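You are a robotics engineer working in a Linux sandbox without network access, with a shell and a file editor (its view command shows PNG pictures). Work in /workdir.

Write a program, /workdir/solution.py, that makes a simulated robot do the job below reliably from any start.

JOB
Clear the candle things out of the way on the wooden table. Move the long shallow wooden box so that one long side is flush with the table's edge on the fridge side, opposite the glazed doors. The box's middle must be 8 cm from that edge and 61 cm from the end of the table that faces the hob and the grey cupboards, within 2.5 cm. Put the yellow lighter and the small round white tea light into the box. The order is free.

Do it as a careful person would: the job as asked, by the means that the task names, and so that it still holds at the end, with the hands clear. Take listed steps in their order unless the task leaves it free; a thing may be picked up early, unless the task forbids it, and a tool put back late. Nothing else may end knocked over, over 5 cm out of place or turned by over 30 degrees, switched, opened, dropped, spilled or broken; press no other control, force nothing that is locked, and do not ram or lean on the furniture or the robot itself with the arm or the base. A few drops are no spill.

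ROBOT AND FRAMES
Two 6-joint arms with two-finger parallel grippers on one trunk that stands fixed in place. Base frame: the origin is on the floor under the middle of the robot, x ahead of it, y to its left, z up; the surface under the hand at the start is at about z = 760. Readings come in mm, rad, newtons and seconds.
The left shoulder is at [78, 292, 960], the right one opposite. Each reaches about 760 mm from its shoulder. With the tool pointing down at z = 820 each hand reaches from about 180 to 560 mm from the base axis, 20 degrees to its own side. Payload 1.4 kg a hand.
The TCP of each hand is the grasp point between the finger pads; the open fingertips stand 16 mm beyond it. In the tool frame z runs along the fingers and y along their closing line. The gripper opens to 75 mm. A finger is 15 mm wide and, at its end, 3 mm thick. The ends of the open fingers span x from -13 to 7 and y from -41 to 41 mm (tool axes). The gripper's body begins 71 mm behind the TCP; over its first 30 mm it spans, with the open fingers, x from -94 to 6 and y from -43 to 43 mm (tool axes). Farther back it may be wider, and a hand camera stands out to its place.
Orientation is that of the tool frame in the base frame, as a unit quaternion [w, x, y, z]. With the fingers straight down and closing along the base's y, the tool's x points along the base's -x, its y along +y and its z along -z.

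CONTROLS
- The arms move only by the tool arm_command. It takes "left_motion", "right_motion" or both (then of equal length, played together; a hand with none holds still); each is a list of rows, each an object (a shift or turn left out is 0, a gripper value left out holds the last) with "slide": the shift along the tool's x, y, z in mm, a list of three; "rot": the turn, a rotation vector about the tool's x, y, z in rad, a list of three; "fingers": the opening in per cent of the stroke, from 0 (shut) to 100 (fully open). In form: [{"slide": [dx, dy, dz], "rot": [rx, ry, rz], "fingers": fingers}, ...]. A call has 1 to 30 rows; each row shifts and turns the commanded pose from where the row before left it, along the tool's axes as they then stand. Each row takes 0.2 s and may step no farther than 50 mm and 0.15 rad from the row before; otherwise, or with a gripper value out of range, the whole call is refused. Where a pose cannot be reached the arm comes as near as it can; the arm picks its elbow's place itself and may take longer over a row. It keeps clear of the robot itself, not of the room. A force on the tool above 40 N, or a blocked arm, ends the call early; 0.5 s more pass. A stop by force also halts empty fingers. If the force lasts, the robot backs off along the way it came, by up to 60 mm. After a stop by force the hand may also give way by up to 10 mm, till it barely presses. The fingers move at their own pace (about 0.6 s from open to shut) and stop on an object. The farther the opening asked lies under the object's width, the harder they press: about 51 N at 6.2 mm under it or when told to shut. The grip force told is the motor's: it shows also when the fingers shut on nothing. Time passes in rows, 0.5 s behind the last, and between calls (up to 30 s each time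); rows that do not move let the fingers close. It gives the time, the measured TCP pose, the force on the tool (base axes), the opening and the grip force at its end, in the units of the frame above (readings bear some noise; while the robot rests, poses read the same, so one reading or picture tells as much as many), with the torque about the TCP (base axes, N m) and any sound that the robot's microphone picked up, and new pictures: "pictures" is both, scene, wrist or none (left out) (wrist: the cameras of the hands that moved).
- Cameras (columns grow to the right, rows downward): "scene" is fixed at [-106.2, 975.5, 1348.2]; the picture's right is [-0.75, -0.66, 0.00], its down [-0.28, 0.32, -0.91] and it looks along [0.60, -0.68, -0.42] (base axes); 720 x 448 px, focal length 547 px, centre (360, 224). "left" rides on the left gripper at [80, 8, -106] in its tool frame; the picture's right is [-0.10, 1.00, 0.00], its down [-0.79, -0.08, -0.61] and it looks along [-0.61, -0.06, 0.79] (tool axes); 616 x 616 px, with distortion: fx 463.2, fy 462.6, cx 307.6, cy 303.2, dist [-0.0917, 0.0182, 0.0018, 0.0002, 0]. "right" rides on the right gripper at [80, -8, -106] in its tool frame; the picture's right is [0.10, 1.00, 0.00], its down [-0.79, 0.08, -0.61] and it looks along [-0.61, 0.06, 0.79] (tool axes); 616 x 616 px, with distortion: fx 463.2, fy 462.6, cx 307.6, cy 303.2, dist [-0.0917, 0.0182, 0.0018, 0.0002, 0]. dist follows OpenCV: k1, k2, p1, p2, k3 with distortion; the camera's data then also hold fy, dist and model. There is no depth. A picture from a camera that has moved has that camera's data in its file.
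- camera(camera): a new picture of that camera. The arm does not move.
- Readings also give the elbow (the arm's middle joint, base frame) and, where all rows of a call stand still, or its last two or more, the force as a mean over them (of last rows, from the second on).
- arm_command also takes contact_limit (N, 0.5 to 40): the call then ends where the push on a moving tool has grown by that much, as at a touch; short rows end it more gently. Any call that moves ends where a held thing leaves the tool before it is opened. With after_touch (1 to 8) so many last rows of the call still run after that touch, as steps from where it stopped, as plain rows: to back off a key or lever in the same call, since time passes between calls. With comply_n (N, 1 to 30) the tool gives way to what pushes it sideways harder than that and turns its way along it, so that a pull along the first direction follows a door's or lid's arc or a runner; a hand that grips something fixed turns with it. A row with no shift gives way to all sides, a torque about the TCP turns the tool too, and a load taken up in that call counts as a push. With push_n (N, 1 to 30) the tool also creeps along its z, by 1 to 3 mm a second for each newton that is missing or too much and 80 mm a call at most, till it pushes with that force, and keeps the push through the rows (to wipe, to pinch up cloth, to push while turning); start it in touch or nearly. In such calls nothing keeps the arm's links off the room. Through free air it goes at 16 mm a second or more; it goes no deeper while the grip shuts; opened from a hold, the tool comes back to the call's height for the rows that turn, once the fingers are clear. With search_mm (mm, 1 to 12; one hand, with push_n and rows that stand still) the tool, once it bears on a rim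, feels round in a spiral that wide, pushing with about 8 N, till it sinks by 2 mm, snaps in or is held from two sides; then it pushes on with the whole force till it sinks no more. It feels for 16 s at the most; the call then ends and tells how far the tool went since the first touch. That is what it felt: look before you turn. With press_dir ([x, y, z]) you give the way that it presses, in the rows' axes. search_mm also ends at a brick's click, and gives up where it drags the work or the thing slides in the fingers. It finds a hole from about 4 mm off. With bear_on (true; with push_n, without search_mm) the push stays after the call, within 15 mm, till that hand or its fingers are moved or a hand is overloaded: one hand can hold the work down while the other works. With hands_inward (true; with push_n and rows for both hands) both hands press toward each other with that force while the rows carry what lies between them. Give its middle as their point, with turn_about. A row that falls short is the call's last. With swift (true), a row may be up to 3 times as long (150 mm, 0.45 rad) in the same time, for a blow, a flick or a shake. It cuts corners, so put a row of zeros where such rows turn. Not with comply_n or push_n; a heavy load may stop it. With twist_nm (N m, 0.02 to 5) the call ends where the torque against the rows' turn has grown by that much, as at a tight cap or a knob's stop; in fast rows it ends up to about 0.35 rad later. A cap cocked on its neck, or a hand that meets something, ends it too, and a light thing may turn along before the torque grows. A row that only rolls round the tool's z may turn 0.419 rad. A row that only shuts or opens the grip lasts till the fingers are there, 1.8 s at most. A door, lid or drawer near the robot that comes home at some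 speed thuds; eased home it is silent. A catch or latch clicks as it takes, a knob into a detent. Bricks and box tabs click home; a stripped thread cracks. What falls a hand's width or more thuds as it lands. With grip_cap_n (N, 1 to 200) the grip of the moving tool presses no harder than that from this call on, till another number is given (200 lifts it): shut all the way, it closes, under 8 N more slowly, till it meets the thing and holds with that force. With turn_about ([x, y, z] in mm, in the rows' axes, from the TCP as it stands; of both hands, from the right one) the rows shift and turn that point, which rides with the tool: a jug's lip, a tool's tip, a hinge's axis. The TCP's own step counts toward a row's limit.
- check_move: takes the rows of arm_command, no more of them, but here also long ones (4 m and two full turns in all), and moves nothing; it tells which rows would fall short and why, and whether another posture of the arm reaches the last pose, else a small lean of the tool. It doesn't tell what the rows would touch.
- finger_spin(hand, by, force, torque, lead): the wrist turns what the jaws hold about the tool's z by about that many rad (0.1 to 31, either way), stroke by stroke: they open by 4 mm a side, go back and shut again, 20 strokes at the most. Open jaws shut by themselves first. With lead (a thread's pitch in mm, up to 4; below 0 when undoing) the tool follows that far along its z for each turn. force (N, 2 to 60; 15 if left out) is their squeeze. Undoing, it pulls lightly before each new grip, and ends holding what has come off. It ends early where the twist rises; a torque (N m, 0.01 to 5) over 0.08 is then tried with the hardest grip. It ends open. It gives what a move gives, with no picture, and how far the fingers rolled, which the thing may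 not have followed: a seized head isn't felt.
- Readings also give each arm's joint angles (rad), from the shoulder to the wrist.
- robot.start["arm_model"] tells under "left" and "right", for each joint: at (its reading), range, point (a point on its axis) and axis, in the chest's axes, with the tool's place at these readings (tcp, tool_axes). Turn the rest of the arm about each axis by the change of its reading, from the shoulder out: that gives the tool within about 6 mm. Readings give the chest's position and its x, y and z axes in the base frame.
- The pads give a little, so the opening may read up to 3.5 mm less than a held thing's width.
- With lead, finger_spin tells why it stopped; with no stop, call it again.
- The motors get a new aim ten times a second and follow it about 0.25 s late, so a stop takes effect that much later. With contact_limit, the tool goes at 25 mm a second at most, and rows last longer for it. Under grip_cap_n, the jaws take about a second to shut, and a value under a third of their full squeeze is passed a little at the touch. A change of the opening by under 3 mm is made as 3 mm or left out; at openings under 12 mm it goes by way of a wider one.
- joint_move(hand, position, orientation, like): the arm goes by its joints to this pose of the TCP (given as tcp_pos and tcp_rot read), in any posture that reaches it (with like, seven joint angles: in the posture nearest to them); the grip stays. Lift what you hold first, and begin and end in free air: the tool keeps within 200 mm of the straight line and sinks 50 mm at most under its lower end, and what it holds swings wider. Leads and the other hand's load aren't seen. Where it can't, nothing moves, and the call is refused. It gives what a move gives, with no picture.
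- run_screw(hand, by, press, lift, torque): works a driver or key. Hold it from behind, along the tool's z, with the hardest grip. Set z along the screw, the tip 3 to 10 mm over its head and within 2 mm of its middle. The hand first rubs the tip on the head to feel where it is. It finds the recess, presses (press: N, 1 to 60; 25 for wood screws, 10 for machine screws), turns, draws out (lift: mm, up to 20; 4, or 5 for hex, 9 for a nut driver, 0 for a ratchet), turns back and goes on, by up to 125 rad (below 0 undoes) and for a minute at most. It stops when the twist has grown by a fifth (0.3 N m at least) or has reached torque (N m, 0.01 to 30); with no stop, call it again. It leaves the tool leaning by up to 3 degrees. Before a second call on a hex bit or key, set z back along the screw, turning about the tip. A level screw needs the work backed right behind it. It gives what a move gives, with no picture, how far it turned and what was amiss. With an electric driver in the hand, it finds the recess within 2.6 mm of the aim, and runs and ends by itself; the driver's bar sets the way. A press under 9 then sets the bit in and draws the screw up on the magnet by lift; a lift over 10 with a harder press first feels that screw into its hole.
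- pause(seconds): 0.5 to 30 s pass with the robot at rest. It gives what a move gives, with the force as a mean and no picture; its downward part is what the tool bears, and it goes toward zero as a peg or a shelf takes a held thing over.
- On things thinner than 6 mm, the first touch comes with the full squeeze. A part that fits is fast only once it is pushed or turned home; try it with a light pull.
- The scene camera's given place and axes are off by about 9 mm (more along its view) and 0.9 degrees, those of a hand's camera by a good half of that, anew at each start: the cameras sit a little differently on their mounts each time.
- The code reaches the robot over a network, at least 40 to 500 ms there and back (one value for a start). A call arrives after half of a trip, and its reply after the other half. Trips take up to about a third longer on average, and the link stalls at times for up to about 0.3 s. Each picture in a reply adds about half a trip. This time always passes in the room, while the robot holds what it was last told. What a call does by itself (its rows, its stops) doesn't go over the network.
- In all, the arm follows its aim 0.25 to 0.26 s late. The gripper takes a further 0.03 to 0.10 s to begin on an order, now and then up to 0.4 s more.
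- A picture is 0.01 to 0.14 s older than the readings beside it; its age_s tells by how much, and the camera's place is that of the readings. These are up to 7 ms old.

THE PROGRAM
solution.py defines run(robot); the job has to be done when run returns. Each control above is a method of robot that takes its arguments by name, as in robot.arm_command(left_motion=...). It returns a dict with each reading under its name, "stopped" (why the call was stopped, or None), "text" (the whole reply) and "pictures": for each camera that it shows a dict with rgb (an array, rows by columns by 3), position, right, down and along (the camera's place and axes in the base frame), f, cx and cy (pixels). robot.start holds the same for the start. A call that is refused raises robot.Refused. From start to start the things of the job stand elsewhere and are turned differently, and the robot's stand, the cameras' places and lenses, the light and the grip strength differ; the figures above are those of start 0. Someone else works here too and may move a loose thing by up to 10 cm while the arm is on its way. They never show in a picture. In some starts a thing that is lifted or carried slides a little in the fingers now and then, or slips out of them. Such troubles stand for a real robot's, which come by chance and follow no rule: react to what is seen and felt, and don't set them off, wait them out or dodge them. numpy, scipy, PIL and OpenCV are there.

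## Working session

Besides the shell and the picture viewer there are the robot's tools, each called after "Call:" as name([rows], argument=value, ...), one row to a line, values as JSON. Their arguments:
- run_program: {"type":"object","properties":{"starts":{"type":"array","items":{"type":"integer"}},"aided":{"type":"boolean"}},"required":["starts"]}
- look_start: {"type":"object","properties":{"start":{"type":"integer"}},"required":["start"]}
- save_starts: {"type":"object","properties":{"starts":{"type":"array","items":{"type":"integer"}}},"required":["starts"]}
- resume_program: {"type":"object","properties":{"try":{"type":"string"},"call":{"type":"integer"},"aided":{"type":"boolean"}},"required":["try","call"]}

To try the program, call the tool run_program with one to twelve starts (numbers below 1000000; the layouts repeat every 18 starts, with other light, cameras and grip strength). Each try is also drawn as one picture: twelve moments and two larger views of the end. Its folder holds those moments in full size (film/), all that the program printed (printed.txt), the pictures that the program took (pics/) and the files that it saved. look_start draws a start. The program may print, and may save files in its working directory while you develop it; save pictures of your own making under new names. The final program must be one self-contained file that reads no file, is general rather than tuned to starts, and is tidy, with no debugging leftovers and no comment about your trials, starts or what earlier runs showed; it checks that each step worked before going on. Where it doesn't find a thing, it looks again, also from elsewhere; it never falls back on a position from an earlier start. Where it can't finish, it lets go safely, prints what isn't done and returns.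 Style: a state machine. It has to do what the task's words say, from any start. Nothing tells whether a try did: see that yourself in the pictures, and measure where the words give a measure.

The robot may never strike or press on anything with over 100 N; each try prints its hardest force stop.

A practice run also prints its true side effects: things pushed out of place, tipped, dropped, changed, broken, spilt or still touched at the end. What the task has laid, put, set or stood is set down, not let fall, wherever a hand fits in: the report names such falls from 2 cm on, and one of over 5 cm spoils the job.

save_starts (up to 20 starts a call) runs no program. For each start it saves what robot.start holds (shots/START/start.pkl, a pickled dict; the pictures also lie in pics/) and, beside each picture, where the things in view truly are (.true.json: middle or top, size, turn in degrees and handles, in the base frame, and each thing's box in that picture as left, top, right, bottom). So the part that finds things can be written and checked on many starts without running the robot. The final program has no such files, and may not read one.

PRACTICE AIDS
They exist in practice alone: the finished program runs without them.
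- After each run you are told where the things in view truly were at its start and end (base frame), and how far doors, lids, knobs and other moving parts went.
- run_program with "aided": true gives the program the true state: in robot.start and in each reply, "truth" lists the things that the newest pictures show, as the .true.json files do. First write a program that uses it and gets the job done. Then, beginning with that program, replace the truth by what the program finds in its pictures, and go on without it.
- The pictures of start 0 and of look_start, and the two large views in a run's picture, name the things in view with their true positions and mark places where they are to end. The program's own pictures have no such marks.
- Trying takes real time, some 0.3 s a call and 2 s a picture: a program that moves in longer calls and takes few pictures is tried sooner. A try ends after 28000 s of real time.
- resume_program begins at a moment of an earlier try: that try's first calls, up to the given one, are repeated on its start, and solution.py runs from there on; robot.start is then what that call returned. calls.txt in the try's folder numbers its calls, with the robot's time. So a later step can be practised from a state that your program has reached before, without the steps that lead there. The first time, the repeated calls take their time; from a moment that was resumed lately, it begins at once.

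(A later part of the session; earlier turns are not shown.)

View /workdir/pics/m.png

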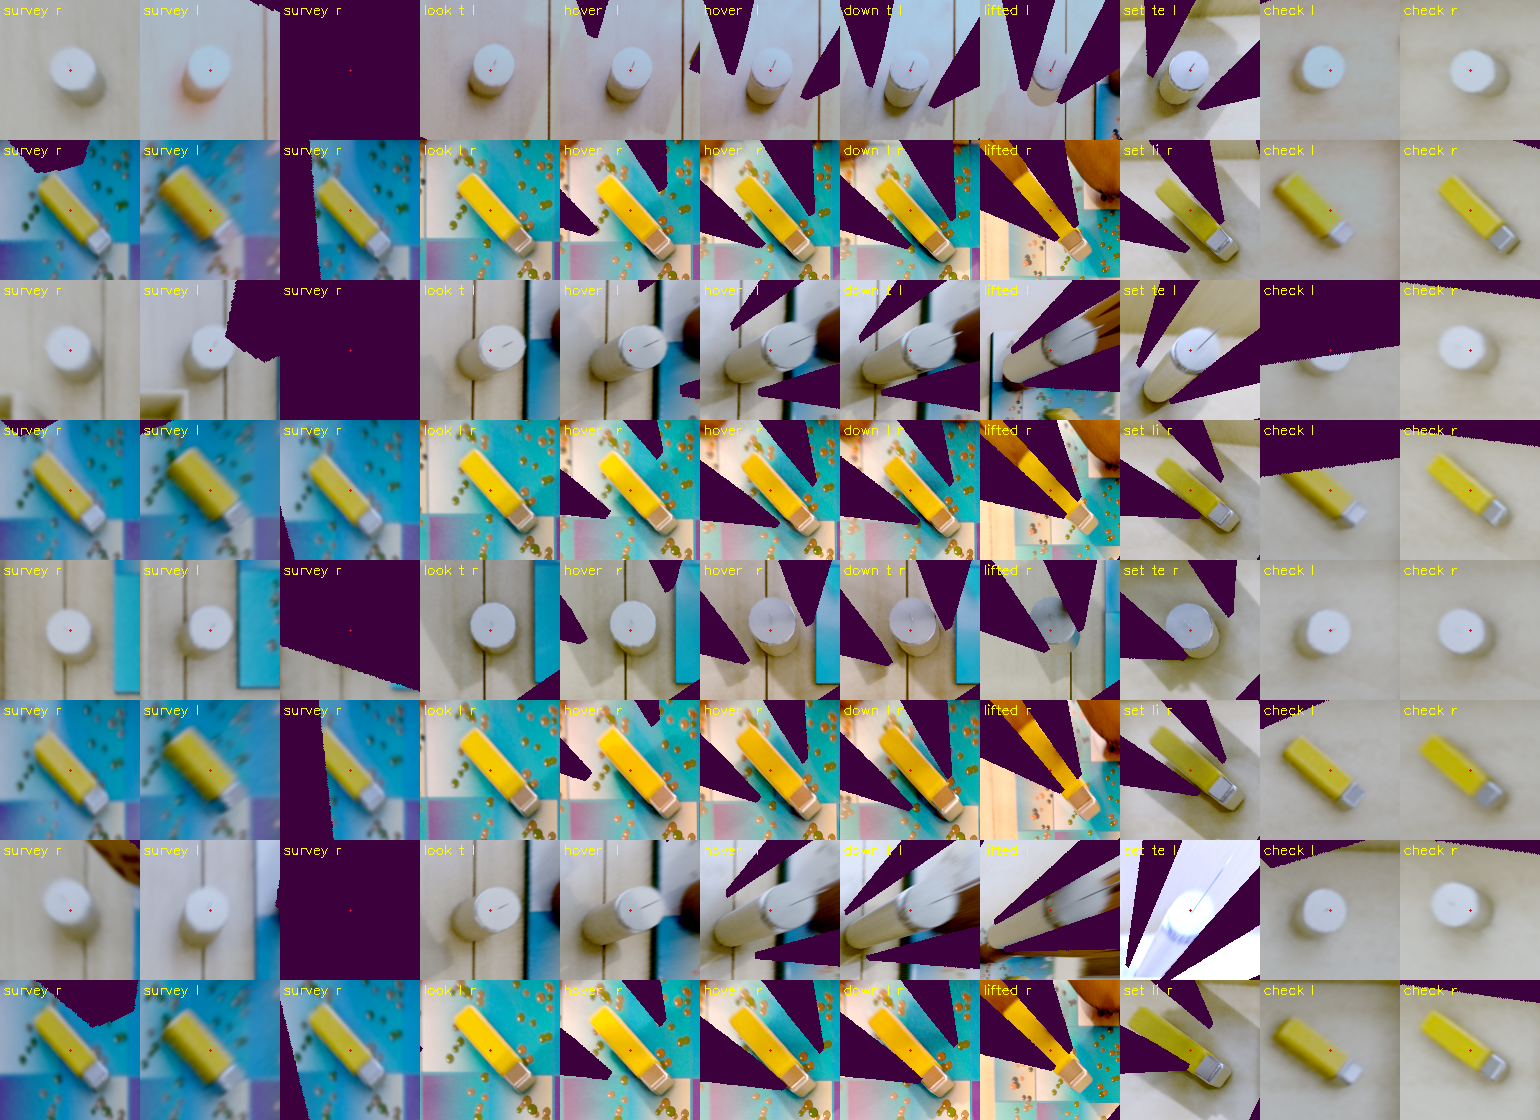

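```bash
cd /workdir && ls -la . src data && cat src/a_base.py
```

```text
.:
total 152
drwxr-xr-x  9 agent agent  4096 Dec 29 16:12 .
drwxr-xr-x 22 root  root   4096 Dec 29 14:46 ..
-rw-r--r--  1 agent agent   461 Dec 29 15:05 chroma.py
drwxr-xr-x  2 agent agent  4096 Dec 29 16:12 data
drwxr-xr-x  2 agent agent  4096 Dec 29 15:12 exp
-rw-r--r--  1 agent agent  4804 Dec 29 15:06 gt.py
-rw-r--r--  1 agent agent  3423 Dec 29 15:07 gt2.py
-rw-r--r--  1 agent agent  1921 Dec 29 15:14 gt3.py
-rw-r--r--  1 agent agent   771 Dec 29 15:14 gt4.py
-rw-r--r--  1 agent agent   501 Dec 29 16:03 gt5.py
-rw-r--r--  1 agent agent   967 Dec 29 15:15 hull.py
-rw-r--r--  1 agent agent  1624 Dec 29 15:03 kin.py
-rw-r--r--  1 agent agent  1206 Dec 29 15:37 lag.py
-rw-r--r--  1 agent agent  2009 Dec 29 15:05 lib.py
-rw-r--r--  1 agent agent   699 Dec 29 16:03 mkdata.py
-rw-r--r--  1 agent agent   789 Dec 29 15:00 mont.py
drwxr-xr-x  2 agent agent  4096 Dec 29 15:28 pics
drwxr-xr-x 35 agent agent  4096 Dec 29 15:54 runs
drwxr-xr-x 20 agent agent  4096 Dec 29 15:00 shots
-rw-r--r--  1 agent agent   635 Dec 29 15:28 show.py
-rw-r--r--  1 agent agent 27167 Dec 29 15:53 solution.py
drwxr-xr-x  2 agent agent  4096 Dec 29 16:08 src
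drwxr-xr-x  3 agent agent  4096 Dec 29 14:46 start0
-rw-r--r--  1 agent agent  1003 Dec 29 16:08 t_box.py
-rw-r--r--  1 agent agent   520 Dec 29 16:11 t_box2.py
-rw-r--r--  1 agent agent  1502 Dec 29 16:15 t_cal.py
-rw-r--r--  1 agent agent   575 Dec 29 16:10 t_edge.py
-rw-r--r--  1 agent agent  1004 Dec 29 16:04 t_mask.py
-rw-r--r--  1 agent agent  1652 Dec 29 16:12 t_pos.py
-rw-r--r--  1 agent agent  1459 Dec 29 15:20 tplan.py
-rw-r--r--  1 agent agent  1540 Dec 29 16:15 vlib.py

data:
total 740920
drwxr-xr-x 2 agent agent     4096 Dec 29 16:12 .
drwxr-xr-x 9 agent agent     4096 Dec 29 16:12 ..
-rw-r--r-- 1 agent agent      513 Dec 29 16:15 009_start2.cal
-rw-r--r-- 1 agent agent 48884787 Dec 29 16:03 009_start2.pkl
-rw-r--r-- 1 agent agent      513 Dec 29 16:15 009_start3.cal
-rw-r--r-- 1 agent agent 48884226 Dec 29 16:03 009_start3.pkl
-rw-r--r-- 1 agent agent      513 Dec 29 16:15 009_start4.cal
-rw-r--r-- 1 agent agent 48883080 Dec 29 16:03 009_start4.pkl
-rw-r--r-- 1 agent agent      513 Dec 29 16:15 009_start5.cal
-rw-r--r-- 1 agent agent 45460997 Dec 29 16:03 009_start5.pkl
-rw-r--r-- 1 agent agent      513 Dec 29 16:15 010_start11.cal
-rw-r--r-- 1 agent agent 48884916 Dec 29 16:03 010_start11.pkl
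-rw-r--r-- 1 agent agent      513 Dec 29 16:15 010_start13.cal
-rw-r--r-- 1 agent agent 45461391 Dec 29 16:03 010_start13.pkl
-rw-r--r-- 1 agent agent      513 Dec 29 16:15 010_start15.cal
-rw-r--r-- 1 agent agent 45460850 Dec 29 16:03 010_start15.pkl
-rw-r--r-- 1 agent agent      513 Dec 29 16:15 010_start6.cal
-rw-r--r-- 1 agent agent 45460831 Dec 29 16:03 010_start6.pkl
-rw-r--r-- 1 agent agent      513 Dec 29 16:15 010_start7.cal
-rw-r--r-- 1 agent agent 45460807 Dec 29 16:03 010_start7.pkl
-rw-r--r-- 1 agent agent      513 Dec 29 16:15 010_start8.cal
-rw-r--r-- 1 agent agent 45460195 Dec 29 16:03 010_start8.pkl
-rw-r--r-- 1 agent agent      513 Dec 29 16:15 010_start9.cal
-rw-r--r-- 1 agent agent 48883819 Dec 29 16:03 010_start9.pkl
-rw-r--r-- 1 agent agent      513 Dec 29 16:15 011_start10.cal
-rw-r--r-- 1 agent agent 48882959 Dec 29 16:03 011_start10.pkl
-rw-r--r-- 1 agent agent      513 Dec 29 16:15 011_start12.cal
-rw-r--r-- 1 agent agent 45460647 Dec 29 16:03 011_start12.pkl
-rw-r--r-- 1 agent agent      513 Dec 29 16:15 011_start14.cal
-rw-r--r-- 1 agent agent 48883622 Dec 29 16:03 011_start14.pkl
-rw-r--r-- 1 agent agent      513 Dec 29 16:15 011_start16.cal
-rw-r--r-- 1 agent agent 48883365 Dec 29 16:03 011_start16.pkl
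-rw-r--r-- 1 agent agent      513 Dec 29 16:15 011_start17.cal
-rw-r--r-- 1 agent agent 48883203 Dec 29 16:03 011_start17.pkl
-rw-r--r-- 1 agent agent   111827 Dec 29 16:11 box.pk
-rw-r--r-- 1 agent agent    86758 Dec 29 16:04 gt.pk
-rw-r--r-- 1 agent agent   183364 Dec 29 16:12 pos.pk

src:
total 64
drwxr-xr-x 2 agent agent 4096 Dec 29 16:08 .
drwxr-xr-x 9 agent agent 4096 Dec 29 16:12 ..
-rw-r--r-- 1 agent agent 7687 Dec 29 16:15 a_base.py
-rw-r--r-- 1 agent agent 6864 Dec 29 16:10 b_find.py
-rw-r--r-- 1 agent agent 7726 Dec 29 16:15 b_view.py
-rw-r--r-- 1 agent agent 5679 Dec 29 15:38 c_arm.py
-rw-r--r-- 1 agent agent 9100 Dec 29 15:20 d_plan.py
-rw-r--r-- 1 agent agent 4534 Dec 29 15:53 x_aided.py
-rw-r--r-- 1 agent agent 1091 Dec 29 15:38 z_debug.py
"""Set the wooden box along the table's edge and put the lighter and the tea light into it.

Lengths are in mm and angles in rad. The table's edge on the fridge side is the one next to
the robot; the end that faces the hob lies to the robot's left.
"""

import copy
import itertools
from dataclasses import dataclass

import cv2
import numpy as np
from scipy import ndimage, optimize
from scipy.spatial.transform import Rotation

# The job
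FROM_EDGE, FROM_END = 80.0, 610.0
EDGE_MARGIN = 3.0  # keeps the box's side from overhanging the edge

# The things
TABLE_Z = 760.0
BOX_LENGTH, BOX_WIDTH, BOX_HEIGHT, BOX_WALL, BOX_FLOOR = 320.0, 160.0, 30.0, 8.0, 7.0
TEA_LIGHT, LIGHTER = "tea light", "lighter"
ITEM_SIZE = {TEA_LIGHT: (38.0, 38.0, 14.0), LIGHTER: (78.0, 22.0, 11.0)}
POT_HEIGHT = 190.0

# The hand, in its tool frame
STROKE = 75.0
FINGER_ENDS = np.array([[5.0, 0.0, 16.0], [-7.0, 0.0, 16.0]])
SHUT_TIP = np.array([7.0, 0.0, 16.0])  # the point of the shut fingers that their camera sees uppermost
FINGER_OUTLINE = np.array([[7, 0, 16], [7, 3, 16], [-13, 0, 16], [-94, 0, -62], [7, 0, -60], [7, 30, -58]], float)
PINCH = np.array([-1.5, 0.0, 11.0])  # meets the middle of a flat thing that is picked up

UP = np.array([0.0, 0.0, 1.0])
deg = np.radians


# ---------------------------------------------------------------------------- geometry

def rotation(vector):
    return cv2.Rodrigues(np.asarray(vector, float))[0]


def rotation_vector(matrix):
    skew = (matrix - matrix.T)[[2, 0, 1], [1, 2, 0]] / 2
    sine = np.linalg.norm(skew)
    return skew * np.arctan2(sine, (np.trace(matrix) - 1) / 2) / max(sine, 1e-12)


def heading(angle):
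    return np.array([np.cos(angle), np.sin(angle)])


def unit(vectors):
    return vectors / np.linalg.norm(vectors, axis=-1, keepdims=True)


def wrap(angle, period=2 * np.pi):
    return (angle + period / 2) % period - period / 2


def at_height(xy, z):
    xy = np.asarray(xy, float)
    return np.concatenate([xy, np.full(xy.shape[:-1] + (1,), float(z))], axis=-1)


@dataclass
class Pose:
    """A frame in the base frame: its origin and its axes as columns."""
    pos: np.ndarray
    axes: np.ndarray

    @staticmethod
    def downward(pos, yaw, tilt):
        """A tool that points down, leaning by tilt so that its fingers reach along yaw."""
        axes = rotation([0, 0, yaw]) @ rotation([0, -tilt, 0]) @ np.diag([-1.0, 1.0, -1.0])
        return Pose(np.array(pos, float), axes)

    def place(self, points):
        return self.pos + np.asarray(points) @ self.axes.T

    def local(self, points):
        return (np.asarray(points) - self.pos) @ self.axes

    def shifted(self, shift):
        return Pose(self.pos + shift, self.axes)

    def backed(self, distance):
        return self.shifted(-distance * self.axes[:, 2])

    def offset_to(self, other):
        return other.pos - self.pos, rotation_vector(other.axes @ self.axes.T)

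    def moved(self, shift, turn):
        return Pose(self.pos + shift, rotation(turn) @ self.axes)

    def turned(self, turn):
        return self.moved(0.0, turn)

    def line_to(self, other, stride, turn_stride):
        """Evenly spaced poses up to and including the other one."""
        shift, turn = self.offset_to(other)
        count = max(1, int(np.ceil(max(np.linalg.norm(shift) / stride, np.linalg.norm(turn) / turn_stride))))
        return [self.moved(shift * k / count, turn * k / count) for k in range(1, count + 1)]


@dataclass
class Spot:
    """Where something lies on the table: its middle and the direction of its length."""
    xy: np.ndarray
    yaw: float = 0.0

    @property
    def axes(self):
        return np.array([heading(self.yaw), heading(self.yaw + np.pi / 2)]).T

    def place(self, points):
        return self.xy + np.asarray(points, float) @ self.axes.T

    def local(self, points):
        return (np.asarray(points, float) - self.xy) @ self.axes

    def distance(self, other):
        return float(np.linalg.norm(self.xy - other.xy))

    def outside(self, points, length, width):
        """Signed distance of points from a rectangle that lies here."""
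        over = np.abs(self.local(points)) - [length / 2, width / 2]
        return np.linalg.norm(np.maximum(over, 0), axis=-1) + np.minimum(over.max(axis=-1), 0)


def hand_spheres(gap):
    """Spheres (x, y, z, radius) in the tool frame that fill the fingers, wrist and camera."""
    finger = [(-1, 2, 12, 5), (-4, 3, 0, 8), (-1, 7, -20, 9), (-22, 5, -20, 8), (-5, 12, -40, 13),
              (-42, 8, -40, 12), (-8, 16, -58, 16), (-45, 16, -60, 16), (-84, 8, -62, 11)]
    spheres = [(x, side * (gap / 2 + y), z, r) for x, y, z, r in finger for side in (-1, 1)]
    spheres += [(x, y, -85, 17) for x in (-10, -44, -78) for y in (-28, 0, 28)]
    spheres += [(-44, 0, -125, 36), (-44, 0, -180, 40), (-100, 0, -167, 36), (30, 0, -125, 12), (90, 0, -120, 22)]
    return np.array(spheres, float)


class Chain:
    """The kinematics of one arm."""

    def __init__(self, model, chest):
        self.used = [k for k, axis in enumerate(model["axis"]) if np.linalg.norm(axis) > 0.5]
        self.rest = np.array(model["at"])[self.used]
        self.limits = np.array(model["range"])[self.used]
        self.points = chest.place(np.array(model["point"])[self.used])
        self.axes = np.array(model["axis"])[self.used] @ chest.axes.T
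        self.axes /= np.linalg.norm(self.axes, axis=1, keepdims=True)
        self.tool = Pose(chest.place(model["tcp"]), chest.axes @ orthonormal(np.array(model["tool_axes"]).T))

    def forward(self, joints):
        """The tool's pose, and a point on each joint's axis with that axis."""
        turn, shift, points, axes = np.eye(3), np.zeros(3), [], []
        for point, axis, angle in zip(self.points, self.axes, joints - self.rest):
            points.append(turn @ point + shift)
            axes.append(turn @ axis)
            turn = turn @ rotation(axis * angle)
            shift = points[-1] - turn @ point
        return Pose(turn @ self.tool.pos + shift, turn @ self.tool.axes), np.array(points), np.array(axes)

    def with_offsets(self, offsets, anchor):
        """This arm with its joints off their readings, but its TCP as read at the anchor's angles."""
        twin = copy.copy(self)
        twin.rest = self.rest - offsets
        shift = self.forward(anchor)[0].pos - twin.forward(anchor)[0].pos
        twin.points, twin.tool = self.points + shift, self.tool.shifted(shift)
        return twin

    def solve(self, pose, joints):
        """Joint angles near the given ones that reach the pose short of any limit, or None."""
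        lever = 200.0
        low, high = self.limits[:, 0] + 0.02, self.limits[:, 1] - 0.02
        low[2] += 0.25  # a nearly straight elbow sags and sticks
        for _ in range(30):
            tool, points, axes = self.forward(joints)
            shift, turn = tool.offset_to(pose)
            miss = np.r_[shift, lever * turn]
            if np.linalg.norm(miss) < 0.2:
                return joints
            jacobian = np.c_[np.cross(axes, tool.pos - points), lever * axes].T
            step = np.linalg.solve(jacobian.T @ jacobian + 50 * np.eye(6), jacobian.T @ miss)
            after = np.clip(joints + step * min(1.0, 0.5 / np.abs(step).max()), low, high)
            if np.abs(after - joints).max() < 1e-4:
                break
            joints = after
        return None


def orthonormal(matrix):
    left, _, right = np.linalg.svd(matrix)
    return left @ right


def quaternion_axes(quaternion):
    w, vector = quaternion[0], np.array(quaternion[1:], float)
    sine = np.linalg.norm(vector)
    return rotation(vector * 2 * np.arctan2(sine, w) / max(sine, 1e-12))
```

```bash
cd /workdir && cat src/b_view.py src/b_find.py
```

```text
# ---------------------------------------------------------------------------- pictures

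class View:
    """A picture from a hand's camera. Colours are logarithms, relative to the table's wood."""

    def __init__(self, picture, calibration, joints, gap):
        self.calibration, self.joints, self.gap = calibration, joints, gap
        self.rgb = np.ascontiguousarray(picture["rgb"])
        self.focal = np.array([picture["f"], picture.get("fy", picture["f"])], float)
        self.centre = np.array([picture["cx"], picture["cy"]], float)
        self.distortion = np.array(picture.get("dist", np.zeros(5)), float)
        axes = orthonormal(np.array([picture["right"], picture["down"], picture["along"]], float).T)
        reading = calibration.nominal.forward(joints)[0]
        self.mount = Pose(reading.local(picture["position"]), reading.axes.T @ axes)
        self.update()
        logs = np.log(cv2.GaussianBlur(self.rgb.astype(np.float32), (0, 0), 0.8) + 6)
        self.tone = logs - np.median(logs[self.clear > 0], axis=0)

    def update(self):
        """Take over the present calibration."""
        self.tool = self.calibration.chain.forward(self.joints)[0]
        mount = self.mount.moved(self.calibration.camera_shift, self.calibration.camera_turn)
        self.camera = Pose(self.tool.place(mount.pos), self.tool.axes @ mount.axes)
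        self.clear = np.ones(self.rgb.shape[:2], np.float32)
        self.clear[int(0.76 * len(self.clear)):] = 0  # the gripper's body
        for side in (-1, 1):
            outline = (FINGER_OUTLINE + [0, self.gap / 2, 0]) * [1, side, 1]
            cv2.fillConvexPoly(self.clear, cv2.convexHull(np.int32(self.project(self.tool.place(outline)))), 0)
        self.clear = cv2.erode(self.clear, np.ones((13, 13)))

    def project(self, points):
        local = self.camera.local(points)
        depth = np.maximum(local[..., 2], 1.0)
        x, y = np.clip(local[..., 0] / depth, -1.5, 1.5), np.clip(local[..., 1] / depth, -1.5, 1.5)
        k1, k2, p1, p2, k3 = self.distortion
        r2 = x * x + y * y
        gain = 1 + r2 * (k1 + r2 * (k2 + r2 * k3)) + 2 * (p1 * y + p2 * x)
        return np.stack([x * gain + p2 * r2, y * gain + p1 * r2], axis=-1) * self.focal + self.centre

    def rays(self, pixels):
        """Unit directions through the pixels, in the base frame."""
        flat = ((np.asarray(pixels, float) - self.centre) / self.focal).reshape(-1, 1, 2)
        rays = at_height(cv2.undistortPoints(flat, np.eye(3), self.distortion)[:, 0], 1.0) @ self.camera.axes.T
        return rays / np.linalg.norm(rays, axis=1, keepdims=True)

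    def sample(self, xy, z):
        """The colours at a grid of points on a level plane, and which of them are in sight."""
        pixels = np.float32(self.project(at_height(xy, z)))
        tone = cv2.remap(self.tone, pixels, None, cv2.INTER_LINEAR, borderMode=cv2.BORDER_REPLICATE)
        return tone, cv2.remap(self.clear, pixels, None, cv2.INTER_LINEAR) > 0.99

    def segments(self):
        """Straight edges: the normals of their planes of sight, their middle rays and lengths in pixels."""
        grey = np.uint8(np.clip(190 + 90 * self.tone[..., 1:].mean(axis=2), 0, 255))
        found = cv2.createLineSegmentDetector(cv2.LSD_REFINE_STD, 0.7).detect(grey)[0]
        ends = np.empty((0, 2, 2)) if found is None else found.reshape(-1, 2, 2)
        lengths = np.linalg.norm(ends[:, 1] - ends[:, 0], axis=1)
        column, row = np.clip(np.int32(ends.mean(axis=1)), 0, len(grey) - 1).T
        keep = (lengths > 25) & (self.clear[row, column] > 0)
        if not keep.any():
            return np.empty((0, 3)), np.empty((0, 3)), np.empty(0)
        first, last = self.rays(ends[keep, 0]), self.rays(ends[keep, 1])
        return unit(np.cross(first, last)), unit(first + last), lengths[keep]


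def skewness(normals, middles, turns):
    """For each turn of a camera, the angle by which each edge misses the nearer of the table's directions."""
    directions = Rotation.from_rotvec(np.reshape(turns, (-1, 3))).as_matrix()[:, :2]
    foreshortening = np.sqrt(np.maximum(1 - (directions @ middles.T) ** 2, 0.02))
    misses = (directions @ normals.T) / foreshortening
    return np.where(np.abs(misses[:, 0]) < np.abs(misses[:, 1]), misses[:, 0], misses[:, 1])


class Calibration:
    """How one hand and its camera truly stand against their readings.

    The wrist's joints are off by some degrees; the table's edges, and other lines along them, show
    by how much. The camera sits some millimetres off its place; its view of the fingertips shows that.
    """

    def __init__(self, chain):
        self.nominal = self.chain = chain
        self.camera_shift, self.camera_turn = np.zeros(3), np.zeros(3)

    def fit_camera(self, views):
        """Shift the camera so that the shut fingers' tip lies where the pictures show it."""
        view = views[0]
        tip = view.tool.place(SHUT_TIP)
        column, row = np.int32(view.project(tip))
        brightest = np.max([each.tone[row - 45:row + 60, column - 60:column + 60].mean(axis=2) for each in views], axis=0)
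        finger = np.median(brightest[-5:, 50:70])
        parts, _ = ndimage.label(brightest < np.log((np.exp(finger) + np.exp(np.median(brightest[:15]))) / 2))
        rows, columns = np.nonzero(parts == max(parts[-1, 50:70].max(), 1))
        if len(rows) and rows.min() > 0:
            seen = np.array([columns[rows < rows.min() + 6].mean() + column - 60, rows.min() + row - 45])
            sight = np.linalg.norm(tip - view.camera.pos) * view.rays(seen)[0]
            self.camera_shift = self.camera_shift + (tip - view.camera.pos - sight) @ view.tool.axes
        for each in views:
            each.update()

    def fit_wrist(self, views):
        """Find the wrist's offsets that set the edges in the pictures square."""
        edges = [view.segments() for view in views]
        trials = deg(np.array(list(itertools.product(np.arange(-9.0, 9.1), repeat=3))))
        votes = 0.0
        for view, (normals, middles, lengths) in zip(views, edges):
            misses = skewness(normals, middles, trials @ self.chain.forward(view.joints)[2][3:])
            votes = votes + np.exp(-(misses / deg(1.5)) ** 2) @ lengths

        def misfit(values, width):
            offsets, camera_turn, wobbles = np.r_[0, 0, 0, values[:3]], values[3:6], values[6:].reshape(-1, 3)
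            parts = [values[:3] / deg(4), camera_turn / deg(MOUNT), wobbles.ravel() / deg(WOB)]
            for view, wobble, (normals, middles, lengths) in zip(views, wobbles, edges):
                tool = self.nominal.forward(view.joints + offsets)[0].turned(wobble)
                turn = rotation_vector(tool.axes @ rotation(camera_turn) @ view.mount.axes @ view.camera.axes.T)
                parts.append(edge_misfit(skewness(normals, middles, turn)[0], lengths, width))
            return np.concatenate(parts)

        values = np.r_[trials[np.argmax(votes)], np.zeros(3 + 3 * len(views))]
        for width in (4.0, 2.0, 1.0):
            values = optimize.least_squares(misfit, values, args=(width,), x_scale=0.01, max_nfev=12).x
        ahead = Pose.downward([330.0, self.nominal.points[0][1], 900.0], 0.0, 0.0)
        self.chain = self.nominal.with_offsets(np.r_[0, 0, 0, values[:3]], self.nominal.solve(ahead, self.nominal.rest))
        self.camera_turn = values[3:6]
        self.values = values
        for view in views:
            view.update()


MOUNT, WOB = 0.4, 0.2


def edge_misfit(misses, lengths, width):
    """Residuals that level off for edges which are plainly not along the table."""
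    spread = width * np.hypot(0.4 / lengths, deg(0.12))
    return 2 * misses / np.hypot(misses, 2 * spread) * np.sqrt(lengths / 100)


# ---------------------------------------------------------------------------- finding things

def grid(xs, ys):
    return np.stack(np.meshgrid(xs, ys, indexing="ij"), axis=-1)


def peak(values):
    """Where the values are greatest, to a fraction of a step."""
    k = int(np.clip(np.argmax(values), 1, len(values) - 2))
    before, at, after = values[k - 1:k + 2]
    return k + float(np.clip((after - before) / max(2 * (2 * at - before - after), 1e-9), -1, 1))


def find_brink(view, ray, reach, span, box):
    """How far along a ray the wood ends in a straight edge across the given span, or None."""
    xy = ray.place(grid(np.arange(0.0, reach), np.arange(*span, 3.0)))
    tone, seen = view.sample(xy, TABLE_Z)
    at_rim = xy + (view.camera.pos[:2] - xy) * BOX_HEIGHT / (view.camera.pos[2] - TABLE_Z)
    seen &= np.minimum(box.outside(xy, BOX_LENGTH, BOX_WIDTH), box.outside(at_rim, BOX_LENGTH, BOX_WIDTH)) > 8
    shade = ndimage.uniform_filter1d(rim_shade(tone), 3, axis=1)
    broad = ndimage.uniform_filter1d(shade, 9, axis=0)
    valid = ndimage.minimum_filter1d(seen, 21, axis=0, mode="constant")
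    counts = np.maximum(valid.sum(axis=1), 1)
    drops = np.roll(broad, 6, axis=0) - np.roll(broad, -6, axis=0)
    found = np.flatnonzero((((drops > 0.12) & valid).sum(axis=1) / counts > 0.75) & (counts > 35))
    if len(found) == 0:
        return None
    first = found[0]
    slope = -np.gradient(shade[first - 2:first + 14, valid[first]].mean(axis=1))
    return first - 2 + peak(slope)


def rim_shade(tone):
    """A grey in which the box's rim is bright and its walls are dark, and shadows count for little."""
    return 2.0 * tone[..., 2] - 1.3 * tone[..., 1]


def rim_response(shade, seen, toward, step):
    """How much each sample looks like the middle of a rim that runs along the second axis.

    The wall under a rim shows dark on the side of the camera, which toward tells by its sign.
    """
    def band(low, high):
        offsets = np.arange(-10, 10.01, step)
        weights = np.clip((np.minimum(offsets - low, high - offsets) + step / 2) / step, 0, 1)
        return ndimage.correlate1d(shade, weights / weights.sum(), axis=0)

    rim, ahead, behind = band(-3, 3.5), band(4.5, 9), band(-9, -4.5)
    near, far = np.where(toward > 0, ahead, behind), np.where(toward > 0, behind, ahead)
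    response = np.tanh((rim - near) / 0.25) + 0.4 * np.tanh((rim - far) / 0.25)
    response = np.where((rim < 0.5) & (rim > -0.9), response, np.minimum(response, 0))
    return response, ndimage.minimum_filter1d(seen, int(18 / step) + 1, axis=0, mode="constant")


def search_box(view, area):
    """The places within the area that best match the box's rim."""
    step, (low, high) = 2.5, area
    middle, half = (low + high) / 2, np.linalg.norm(high - low) / 2 + 100
    line = np.arange(-half, half, step)
    xy = middle + grid(line, line)
    tone, seen = view.sample(xy, TABLE_Z + BOX_HEIGHT)
    layers = np.dstack([rim_shade(tone), seen, view.camera.pos[:2] - xy]).astype(np.float32)
    size, best = len(line), []
    long, wide = (round((side - BOX_WALL) / 2 / step) for side in (BOX_LENGTH, BOX_WIDTH))
    for yaw in deg(np.arange(0, 90, 2.0)):
        frame = Spot(middle, yaw)
        turn = cv2.getRotationMatrix2D((half / step, half / step), -np.degrees(yaw), 1.0)
        turned = cv2.warpAffine(layers, turn, (size, size))
        rims = []
        for axis, facing in enumerate(frame.axes.T):
            part = np.swapaxes(turned, 0, axis)
            response, valid = rim_response(part[..., 0], part[..., 1] > 0.99, part[..., 2:] @ facing, step)
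            rims.append(ndimage.maximum_filter1d(np.where(valid, response - 0.45, 0), 3, axis=0))
        for extra, (a, b) in ((0.0, (long, wide)), (np.pi / 2, (wide, long))):
            score = wall_pair(rims[0], a, b) + wall_pair(rims[1], b, a).T
            i, j = np.unravel_index(np.argmax(score), score.shape)
            best.append((score[i, j], Spot(frame.place([line[i], line[j]]), yaw + extra)))
    spots = []
    for _, spot in sorted(best, key=lambda found: -found[0]):
        if all(spot.distance(other) > 15 or abs(wrap(spot.yaw - other.yaw, np.pi)) > deg(7) for other in spots):
            spots.append(spot)
    return spots[:4]


def wall_pair(rims, apart, half_length):
    walls = ndimage.uniform_filter1d(rims, 2 * half_length, axis=1, mode="constant") * half_length
    padded = np.pad(walls, ((apart, apart), (0, 0)))
    return padded[:-2 * apart] + padded[2 * apart:]


RIM_PIECES = [(side * np.pi / 2, (BOX_WIDTH - BOX_WALL) / 2, along) for side in (-1, 1) for along in (-112, -38, 38, 112)]
RIM_PIECES += [(side, (BOX_LENGTH - BOX_WALL) / 2, along) for side in (0, np.pi) for along in (-34, 34)]


def fit_box(view, guess):
    """Fit the box's rim near a guess. Returns the spot, and which pieces of rim are in sight and match.

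    The rim's known size also tells how high the camera truly is, which is allowed for.
    """
    camera = view.camera.pos[:2]
    spread = np.array([12.0, 12.0, deg(4), 6.0 / (view.camera.pos[2] - TABLE_Z - BOX_HEIGHT)])
    change = np.zeros(4)  # shift, turn and relative size
    for reach in (14.0, 7.0, 4.0):
        spot, zoom = Spot(guess.xy + change[:2], guess.yaw + change[2]), 1 + change[3]
        offsets = np.arange(-reach - 10, reach + 10.1, 1.0)
        rows, found, strengths = [], [], []
        for facing, distance, along in RIM_PIECES:
            wall = Spot(spot.xy, spot.yaw + facing)
            normal, middle = heading(wall.yaw), wall.place([distance, along])
            points = wall.place(grid(distance + offsets, along + np.arange(-32.0, 33.0, 2.0)))
            tone, seen = view.sample(camera + zoom * (points - camera), TABLE_Z + BOX_HEIGHT)
            response, valid = rim_response(rim_shade(tone), seen, normal @ (camera - middle), 1.0)
            whole = valid[10:-10].all(axis=0)
            profile = response[10:-10, whole].mean(axis=1) if whole.sum() > 10 else np.full(3, np.nan)
            strengths.append(profile.max())
            found.append(peak(np.nan_to_num(profile)) - reach)
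            rows.append([*normal, -along, normal @ (middle - camera)])
        rows, found, strengths = np.array(rows), np.array(found), np.array(strengths)
        weights, step = np.clip(np.nan_to_num(strengths) - 0.15, 0, 0.5), np.zeros(4)
        for width in (reach, reach / 3, reach / 4):
            trust = weights / (1 + ((found - rows @ step) / width) ** 2) ** 2
            step = np.linalg.solve(rows.T * trust @ rows + np.diag(spread ** -2),
                                   rows.T * trust @ found - change / spread ** 2)
        change += step
    matched = (strengths > 0.25) & (np.abs(found - rows @ step) < 2.5)
    return Spot(guess.xy + change[:2], guess.yaw + change[2]), np.isfinite(strengths), matched, change[3], strengths, found - rows @ step
```

```bash
cd /workdir && cat src/c_arm.py src/d_plan.py
```

```text
# ---------------------------------------------------------------------------- the arms

MAX_LAG, MAX_TURN_LAG = 13.0, deg(3.5)  # the soft joints press with about half a newton per mm


class Trouble(Exception):
    """A step did not work out; the state machine lets go, looks again and decides anew."""


class Arm:
    """One arm. Poses passed in and out are true ones: the readings' errors are allowed for."""

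    def __init__(self, robot, name, calibration):
        self.robot, self.name, self.calibration = robot, name, calibration
        self.chain = calibration.chains[name]
        self.reply = robot.start
        self.command = self.reading

    @property
    def reading(self):
        return Pose(np.array(self.reply[f"{self.name}_tcp_pos"], float),
                    quaternion_axes(self.reply[f"{self.name}_tcp_rot"]))

    @property
    def joints(self):
        return np.array(self.reply[f"{self.name}_joint angles"])[self.chain.used]

    @property
    def gap(self):
        return self.reply[f"{self.name}_finger_gap"]

    @property
    def pose(self):
        return self.calibration.true_pose(self.name, self.joints, self.reading)

    def solve(self, pose, joints=None):
        """The joint readings at which the tool truly has this pose, or None."""
        return self.calibration.solve(self.name, pose, self.joints if joints is None else joints)

    def solve_path(self, poses, joints=None):
        """The joint readings at the last of the poses if all of them can be reached, else None."""
        for pose in poses:
            joints = self.solve(pose, joints)
            if joints is None:
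                break
        return joints

    def _play(self, commands, gap=None, **options):
        """Send the commanded poses as rows. Returns why the robot stopped early, or None."""
        for first in range(0, len(commands), 30):
            rows, last = [], self.command
            for pose in commands[first:first + 30]:
                rows.append({"slide": (last.axes.T @ (pose.pos - last.pos)).tolist(),
                             "rot": rotation_vector(last.axes.T @ pose.axes).tolist()})
                if gap is not None:
                    rows[-1]["fingers"] = float(np.clip(100 * gap / STROKE, 0, 100))
                last = pose
            self.reply = self.robot.arm_command(**{f"{self.name}_motion": rows}, **options)
            shift, turn = self.reading.offset_to(last)
            astray = np.linalg.norm(shift) > 30 or np.linalg.norm(turn) > deg(8)
            fell_short = astray or "out of reach" in self.reply["text"]
            self.command = self.reading if self.reply["stopped"] or fell_short else last
            if self.reply["stopped"]:
                return self.reply["stopped"]
        return None

    def _aim(self, pose):
        """The command for a pose. It keeps the tool's present lag, as far as friction explains it."""
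        shift, turn = self.reading.offset_to(self.command)
        lag = np.clip(shift, -MAX_LAG, MAX_LAG), np.clip(turn, -MAX_TURN_LAG, MAX_TURN_LAG)
        return self.reading.moved(*self.pose.offset_to(pose)).moved(*lag)

    def transit_path(self, goal, start=None):
        """Commanded poses from joint readings to joint readings; every one of them is in reach."""
        start = self.joints if start is None else start
        shares = np.linspace(0, 1, 9)
        coarse = [self.chain.forward(start + (goal - start) * s)[0] for s in shares]
        offsets = [a.offset_to(b) for a, b in zip(coarse, coarse[1:])]
        rows = max(max(np.linalg.norm(shift) / 35, np.linalg.norm(turn) / 0.11) for shift, turn in offsets)
        count = int(np.ceil(rows * len(offsets))) + 1
        return [self.chain.forward(start + (goal - start) * k / count)[0] for k in range(1, count + 1)]

    def transit(self, pose, gap=None):
        """A longer move through free air."""
        goal = self.solve(pose)
        if goal is None:
            raise Trouble(f"the {self.name} hand cannot reach a pose on its way")
        path = self.transit_path(goal)
        stop = self._play(self.command.line_to(path[0], 45, 0.14) + path[1:], gap)
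        if stop:
            raise Trouble(stop)

    def move(self, pose, within=None, stride=20.0, gap=None):
        """A straight move; with a tolerance, what friction left undone is made up afterwards."""
        for _ in range(4):
            stop = self._play(self.command.line_to(self._aim(pose), stride, 0.1), gap)
            if stop:
                raise Trouble(stop)
            shift, turn = self.pose.offset_to(pose)
            if within is None or max(np.linalg.norm(shift), 100 * np.linalg.norm(turn)) < within:
                break

    def glide(self, poses):
        """Pass through the poses in short moves, each of which corrects the one before."""
        for pose in poses:
            for step in self.pose.line_to(pose, 35.0, 0.25):
                self.move(step, stride=15.0)

    def touch_down(self, pose):
        """Sink onto the pose's spot till the tool bears on something. Returns how much higher that is."""
        for _ in range(12):
            before = self.pose.pos[2]
            self.move(Pose(at_height(pose.pos[:2], before - 6), pose.axes))
            if before - self.pose.pos[2] < 1.5 and self.reading.pos[2] - self.command.pos[2] > MAX_LAG:
                break
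        return self.pose.pos[2] - pose.pos[2]

    def fingers(self, gap, force=200.0):
        """Open or shut the fingers on the spot."""
        self._play([self.command] * (2 if gap else 5), gap, grip_cap_n=force)

    def picture(self):
        return self.robot.camera(camera=self.name)["pictures"][self.name]


# ---------------------------------------------------------------------------- planning

LOOK_BACK = 110.0  # distance from a grasp at which the hand stops to look
CARRY_HEIGHT = BOX_HEIGHT + 12.0
WALL_GAP = 44.0
ITEM_GAP = {TEA_LIGHT: 64.0, LIGHTER: 50.0}


class Layout:
    """What is known to stand on the table."""

    def __init__(self):
        self.box = None
        self.items = {}
        self.pots = []  # (middle, radius)
        self.mat = np.empty((0, 2))  # points on its outline

    def in_box(self, name):
        spot = self.items.get(name)
        return spot is not None and self.box.outside(spot.xy, BOX_LENGTH, BOX_WIDTH) < -BOX_WALL - 6

    def posts(self, names):
        """Upright cylinders (x, y, radius, top) for the pots and the named items."""
        posts = [(*xy, radius, TABLE_Z + POT_HEIGHT) for xy, radius in self.pots]
        for name in names:
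            length, width, height = ITEM_SIZE[name]
            for along in np.unique([width - length, 0, length - width]) / 2:
                posts.append((*self.items[name].place([along, 0]), width / 2 + 1, TABLE_Z + BOX_FLOOR + height))
        return np.array(posts).reshape(-1, 4)

    def clearance(self, poses, gap, touching=None):
        """Least distance of the hand from all but the thing that it is meant to touch."""
        spheres = hand_spheres(gap)
        centres = np.concatenate([pose.place(spheres[:, :3]) for pose in poses])
        radii = np.tile(spheres[:, 3], len(poses))
        xy, z = centres[:, :2], centres[:, 2]
        solids = [(np.linalg.norm(xy - post[:2], axis=1) - post[2], post[3])
                  for post in self.posts(name for name in self.items if name != touching)]
        if self.box is not None and touching != "box":
            to_wall = np.abs(self.box.outside(xy, BOX_LENGTH - BOX_WALL, BOX_WIDTH - BOX_WALL)) - BOX_WALL / 2
            solids.append((to_wall, TABLE_Z + BOX_HEIGHT))
        gaps = [np.hypot(np.maximum(aside, 0), np.maximum(z - top, 0)) - radii for aside, top in solids]
        gaps.append((z - TABLE_Z - radii)[radii > 12])
        return min(gap.min() for gap in gaps)

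    def box_clearance(self, spots):
        """For each place of the box, its distance from the things that stand outside it."""
        posts = self.posts(name for name in self.items if not self.in_box(name))
        points = np.concatenate([posts[:, :2], self.mat, [[1e4, 0.0]]])
        radii = np.r_[posts[:, 2], np.zeros(len(self.mat) + 1)]
        return np.array([(spot.outside(points, BOX_LENGTH, BOX_WIDTH) - radii).min() for spot in spots])


def pinch_pose(xy, floor, yaw, tilt):
    """The tool's pose with its fingertips on the floor, either side of a flat thing at xy."""
    pose = Pose.downward([0, 0, 0], yaw, tilt)
    return pose.shifted(np.r_[xy - pose.place(PINCH)[:2], floor - pose.place(FINGER_ENDS)[:, 2].min()])


def crowding(clearance, wanted):
    """The cost of having less room than wanted."""
    return 0.25 * max(0.0, wanted - clearance) ** 2


@dataclass
class Pick:
    """A way to take an item and to set it down in the box."""
    arm: Arm
    yaw: float
    tilt: float
    drop: Spot


def plan_drop(layout, arm, name, tilt, joints):
    """The best place and tool yaw for setting an item down in the box, and its cost."""
    length, width, _ = ITEM_SIZE[name]
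    options = []
    for along, turn in itertools.product((-90, -55, -20, 20, 55, 90), (0, -20, 20, -40, 40)):
        xy = layout.box.place([along, 0])
        reach = xy - arm.chain.points[0][:2]
        yaw = np.arctan2(reach[1], reach[0]) + deg(turn)
        pose = pinch_pose(xy, TABLE_Z + BOX_FLOOR, yaw, tilt)
        room = layout.clearance([pose, pose.backed(50)], width + 20, touching=name)
        others = [np.linalg.norm(xy - spot.xy) - length / 2 - 20 for other, spot in layout.items.items()
                  if other != name]
        cost = crowding(room, 20) + crowding(min(others, default=99), 35)
        cost += 0.1 * abs(turn) + 0.1 * abs(abs(along) - 55) + 0.05 * np.linalg.norm(reach)
        if room > 3:
            options.append((cost, Spot(xy, yaw), pose))
    for cost, spot, pose in sorted(options, key=lambda option: option[0]):
        if arm.solve_path([pose.shifted(CARRY_HEIGHT * UP), pose, pose.backed(70)], joints) is not None:
            return spot, cost
    return None, np.inf


def plan_pick(layout, arms, name):
    """The roomiest and most upright grasp of an item from which the box can be reached."""
    spot, options = layout.items[name], []
    for arm in arms:
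        reach = spot.xy - arm.chain.points[0][:2]
        outward = np.arctan2(reach[1], reach[0])
        if name == LIGHTER:
            along = outward + wrap(spot.yaw - outward, np.pi)
            yaws = [(along + flip + deg(skew), 3.0 * abs(skew)) for flip in (0, -np.pi, np.pi)
                    for skew in (0, -12, 12)]
        else:
            yaws = [(outward + deg(turn), 0.0) for turn in range(-100, 101, 10)]
        for (yaw, cost), tilt in itertools.product(yaws, range(0, 43, 3)):
            if abs(yaw - outward) > deg(115):
                continue
            pose = pinch_pose(spot.xy, TABLE_Z, yaw, deg(tilt))
            way = [pose, pose.backed(40), pose.backed(LOOK_BACK), pose.shifted(CARRY_HEIGHT * UP)]
            room = layout.clearance(way, ITEM_GAP[name], touching=name)
            cost += crowding(room, 20) + 0.8 * tilt + 5 * abs(yaw - outward) + 0.1 * np.linalg.norm(reach)
            if room > -3:
                options.append((cost, arm, yaw, deg(tilt), way))
    for _, arm, yaw, tilt, way in sorted(options, key=lambda option: option[0]):
        spare = way[0].shifted(at_height(12 * heading(yaw), -8))
        joints = arm.solve_path([spare] + way)
        if joints is not None:
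            drop, _ = plan_drop(layout, arm, name, tilt, joints)
            if drop is not None:
                return Pick(arm, yaw, tilt, drop)
    return None


@dataclass
class Hold:
    """A way to hold the box by a long wall and to slide it along a route."""
    arm: Arm
    point: np.ndarray  # in the box's frame
    turn: float  # the tool's yaw against the box's
    tilt: float
    route: list

    def pose(self, box):
        tips = TABLE_Z + BOX_FLOOR + 5.0
        return pinch_pose(box.place(self.point), tips, box.yaw + self.turn, self.tilt)


def plan_route(layout, goal):
    """Places of the box on the shortest roomy way to the goal, and the cost of that way."""
    start, best = layout.box, (np.inf, None)
    first_steps = [(0, 0), (0, 40), (0, 90), (-40, 40), (-60, 0), (40, 0), (0, -40)]
    last_steps = [(0, 0), (0, 80), (0, 150), (0, 220), (0, 300), (60, 150), (60, 220), (0, -80)]
    for first, last in itertools.product(first_steps, last_steps):
        corners = [start, Spot(start.xy + first, start.yaw), Spot(goal.xy + last, goal.yaw), goal]
        route, length = [], 0.0
        for a, b in zip(corners, corners[1:]):
            count = int(np.ceil(max(a.distance(b) / 25, abs(b.yaw - a.yaw) / deg(8))))
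            route += [Spot(a.xy + (b.xy - a.xy) * s, a.yaw + (b.yaw - a.yaw) * s)
                      for s in np.linspace(0, 1, count + 1)[1:]]
            length += a.distance(b)
        room = layout.box_clearance([start] + route)
        stays_on_table = min(spot.xy[0] for spot in corners) > min(start.xy[0], goal.xy[0]) - 1
        if route and stays_on_table and room.min() > min(room[0] - 1, 5):
            cost = length + sum(crowding(gap, 35) for gap in room)
            best = min(best, (cost, route), key=lambda option: option[0])
    return best


def plan_hold(layout, arms, goal):
    """The easiest hold by which one hand can take the box all the way to its goal."""
    box, options = layout.box, []
    nearest = box.yaw + wrap(goal.yaw - box.yaw, np.pi)
    for yaw in (nearest, nearest - np.pi * np.sign(nearest - box.yaw)):
        if abs(yaw - box.yaw) > deg(140):
            continue
        length, route = plan_route(layout, Spot(goal.xy, yaw))
        if route is None:
            continue
        for arm, side, along, turn, tilt in itertools.product(
                arms, (-1, 1), (0, -45, 45, -90, 90), (0, np.pi), (0, 12, 24)):
            hold = Hold(arm, np.array([along, side * (BOX_WIDTH - BOX_WALL) / 2]), turn, deg(tilt), route)
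            poses = [hold.pose(spot) for spot in [box] + route]
            room = min(layout.clearance([poses[0].backed(LOOK_BACK), poses[0]], WALL_GAP, touching="box"),
                       layout.clearance(poses[-1:], WALL_GAP, touching="box"))
            if room > 0:
                reach = max(np.linalg.norm(pose.pos - arm.chain.points[0]) for pose in (poses[0], poses[-1]))
                cost = 0.2 * length + crowding(room, 25) + 0.5 * abs(along) + 2 * tilt + 0.2 * reach
                options.append((cost, hold, poses))
    for _, hold, poses in sorted(options, key=lambda option: option[0]):
        ends = [poses[0].backed(LOOK_BACK)], [poses[-1], poses[-1].backed(60)]
        if hold.arm.solve_path(ends[0] + poses[::3] + ends[1]) is not None:
            return hold
    return None
```

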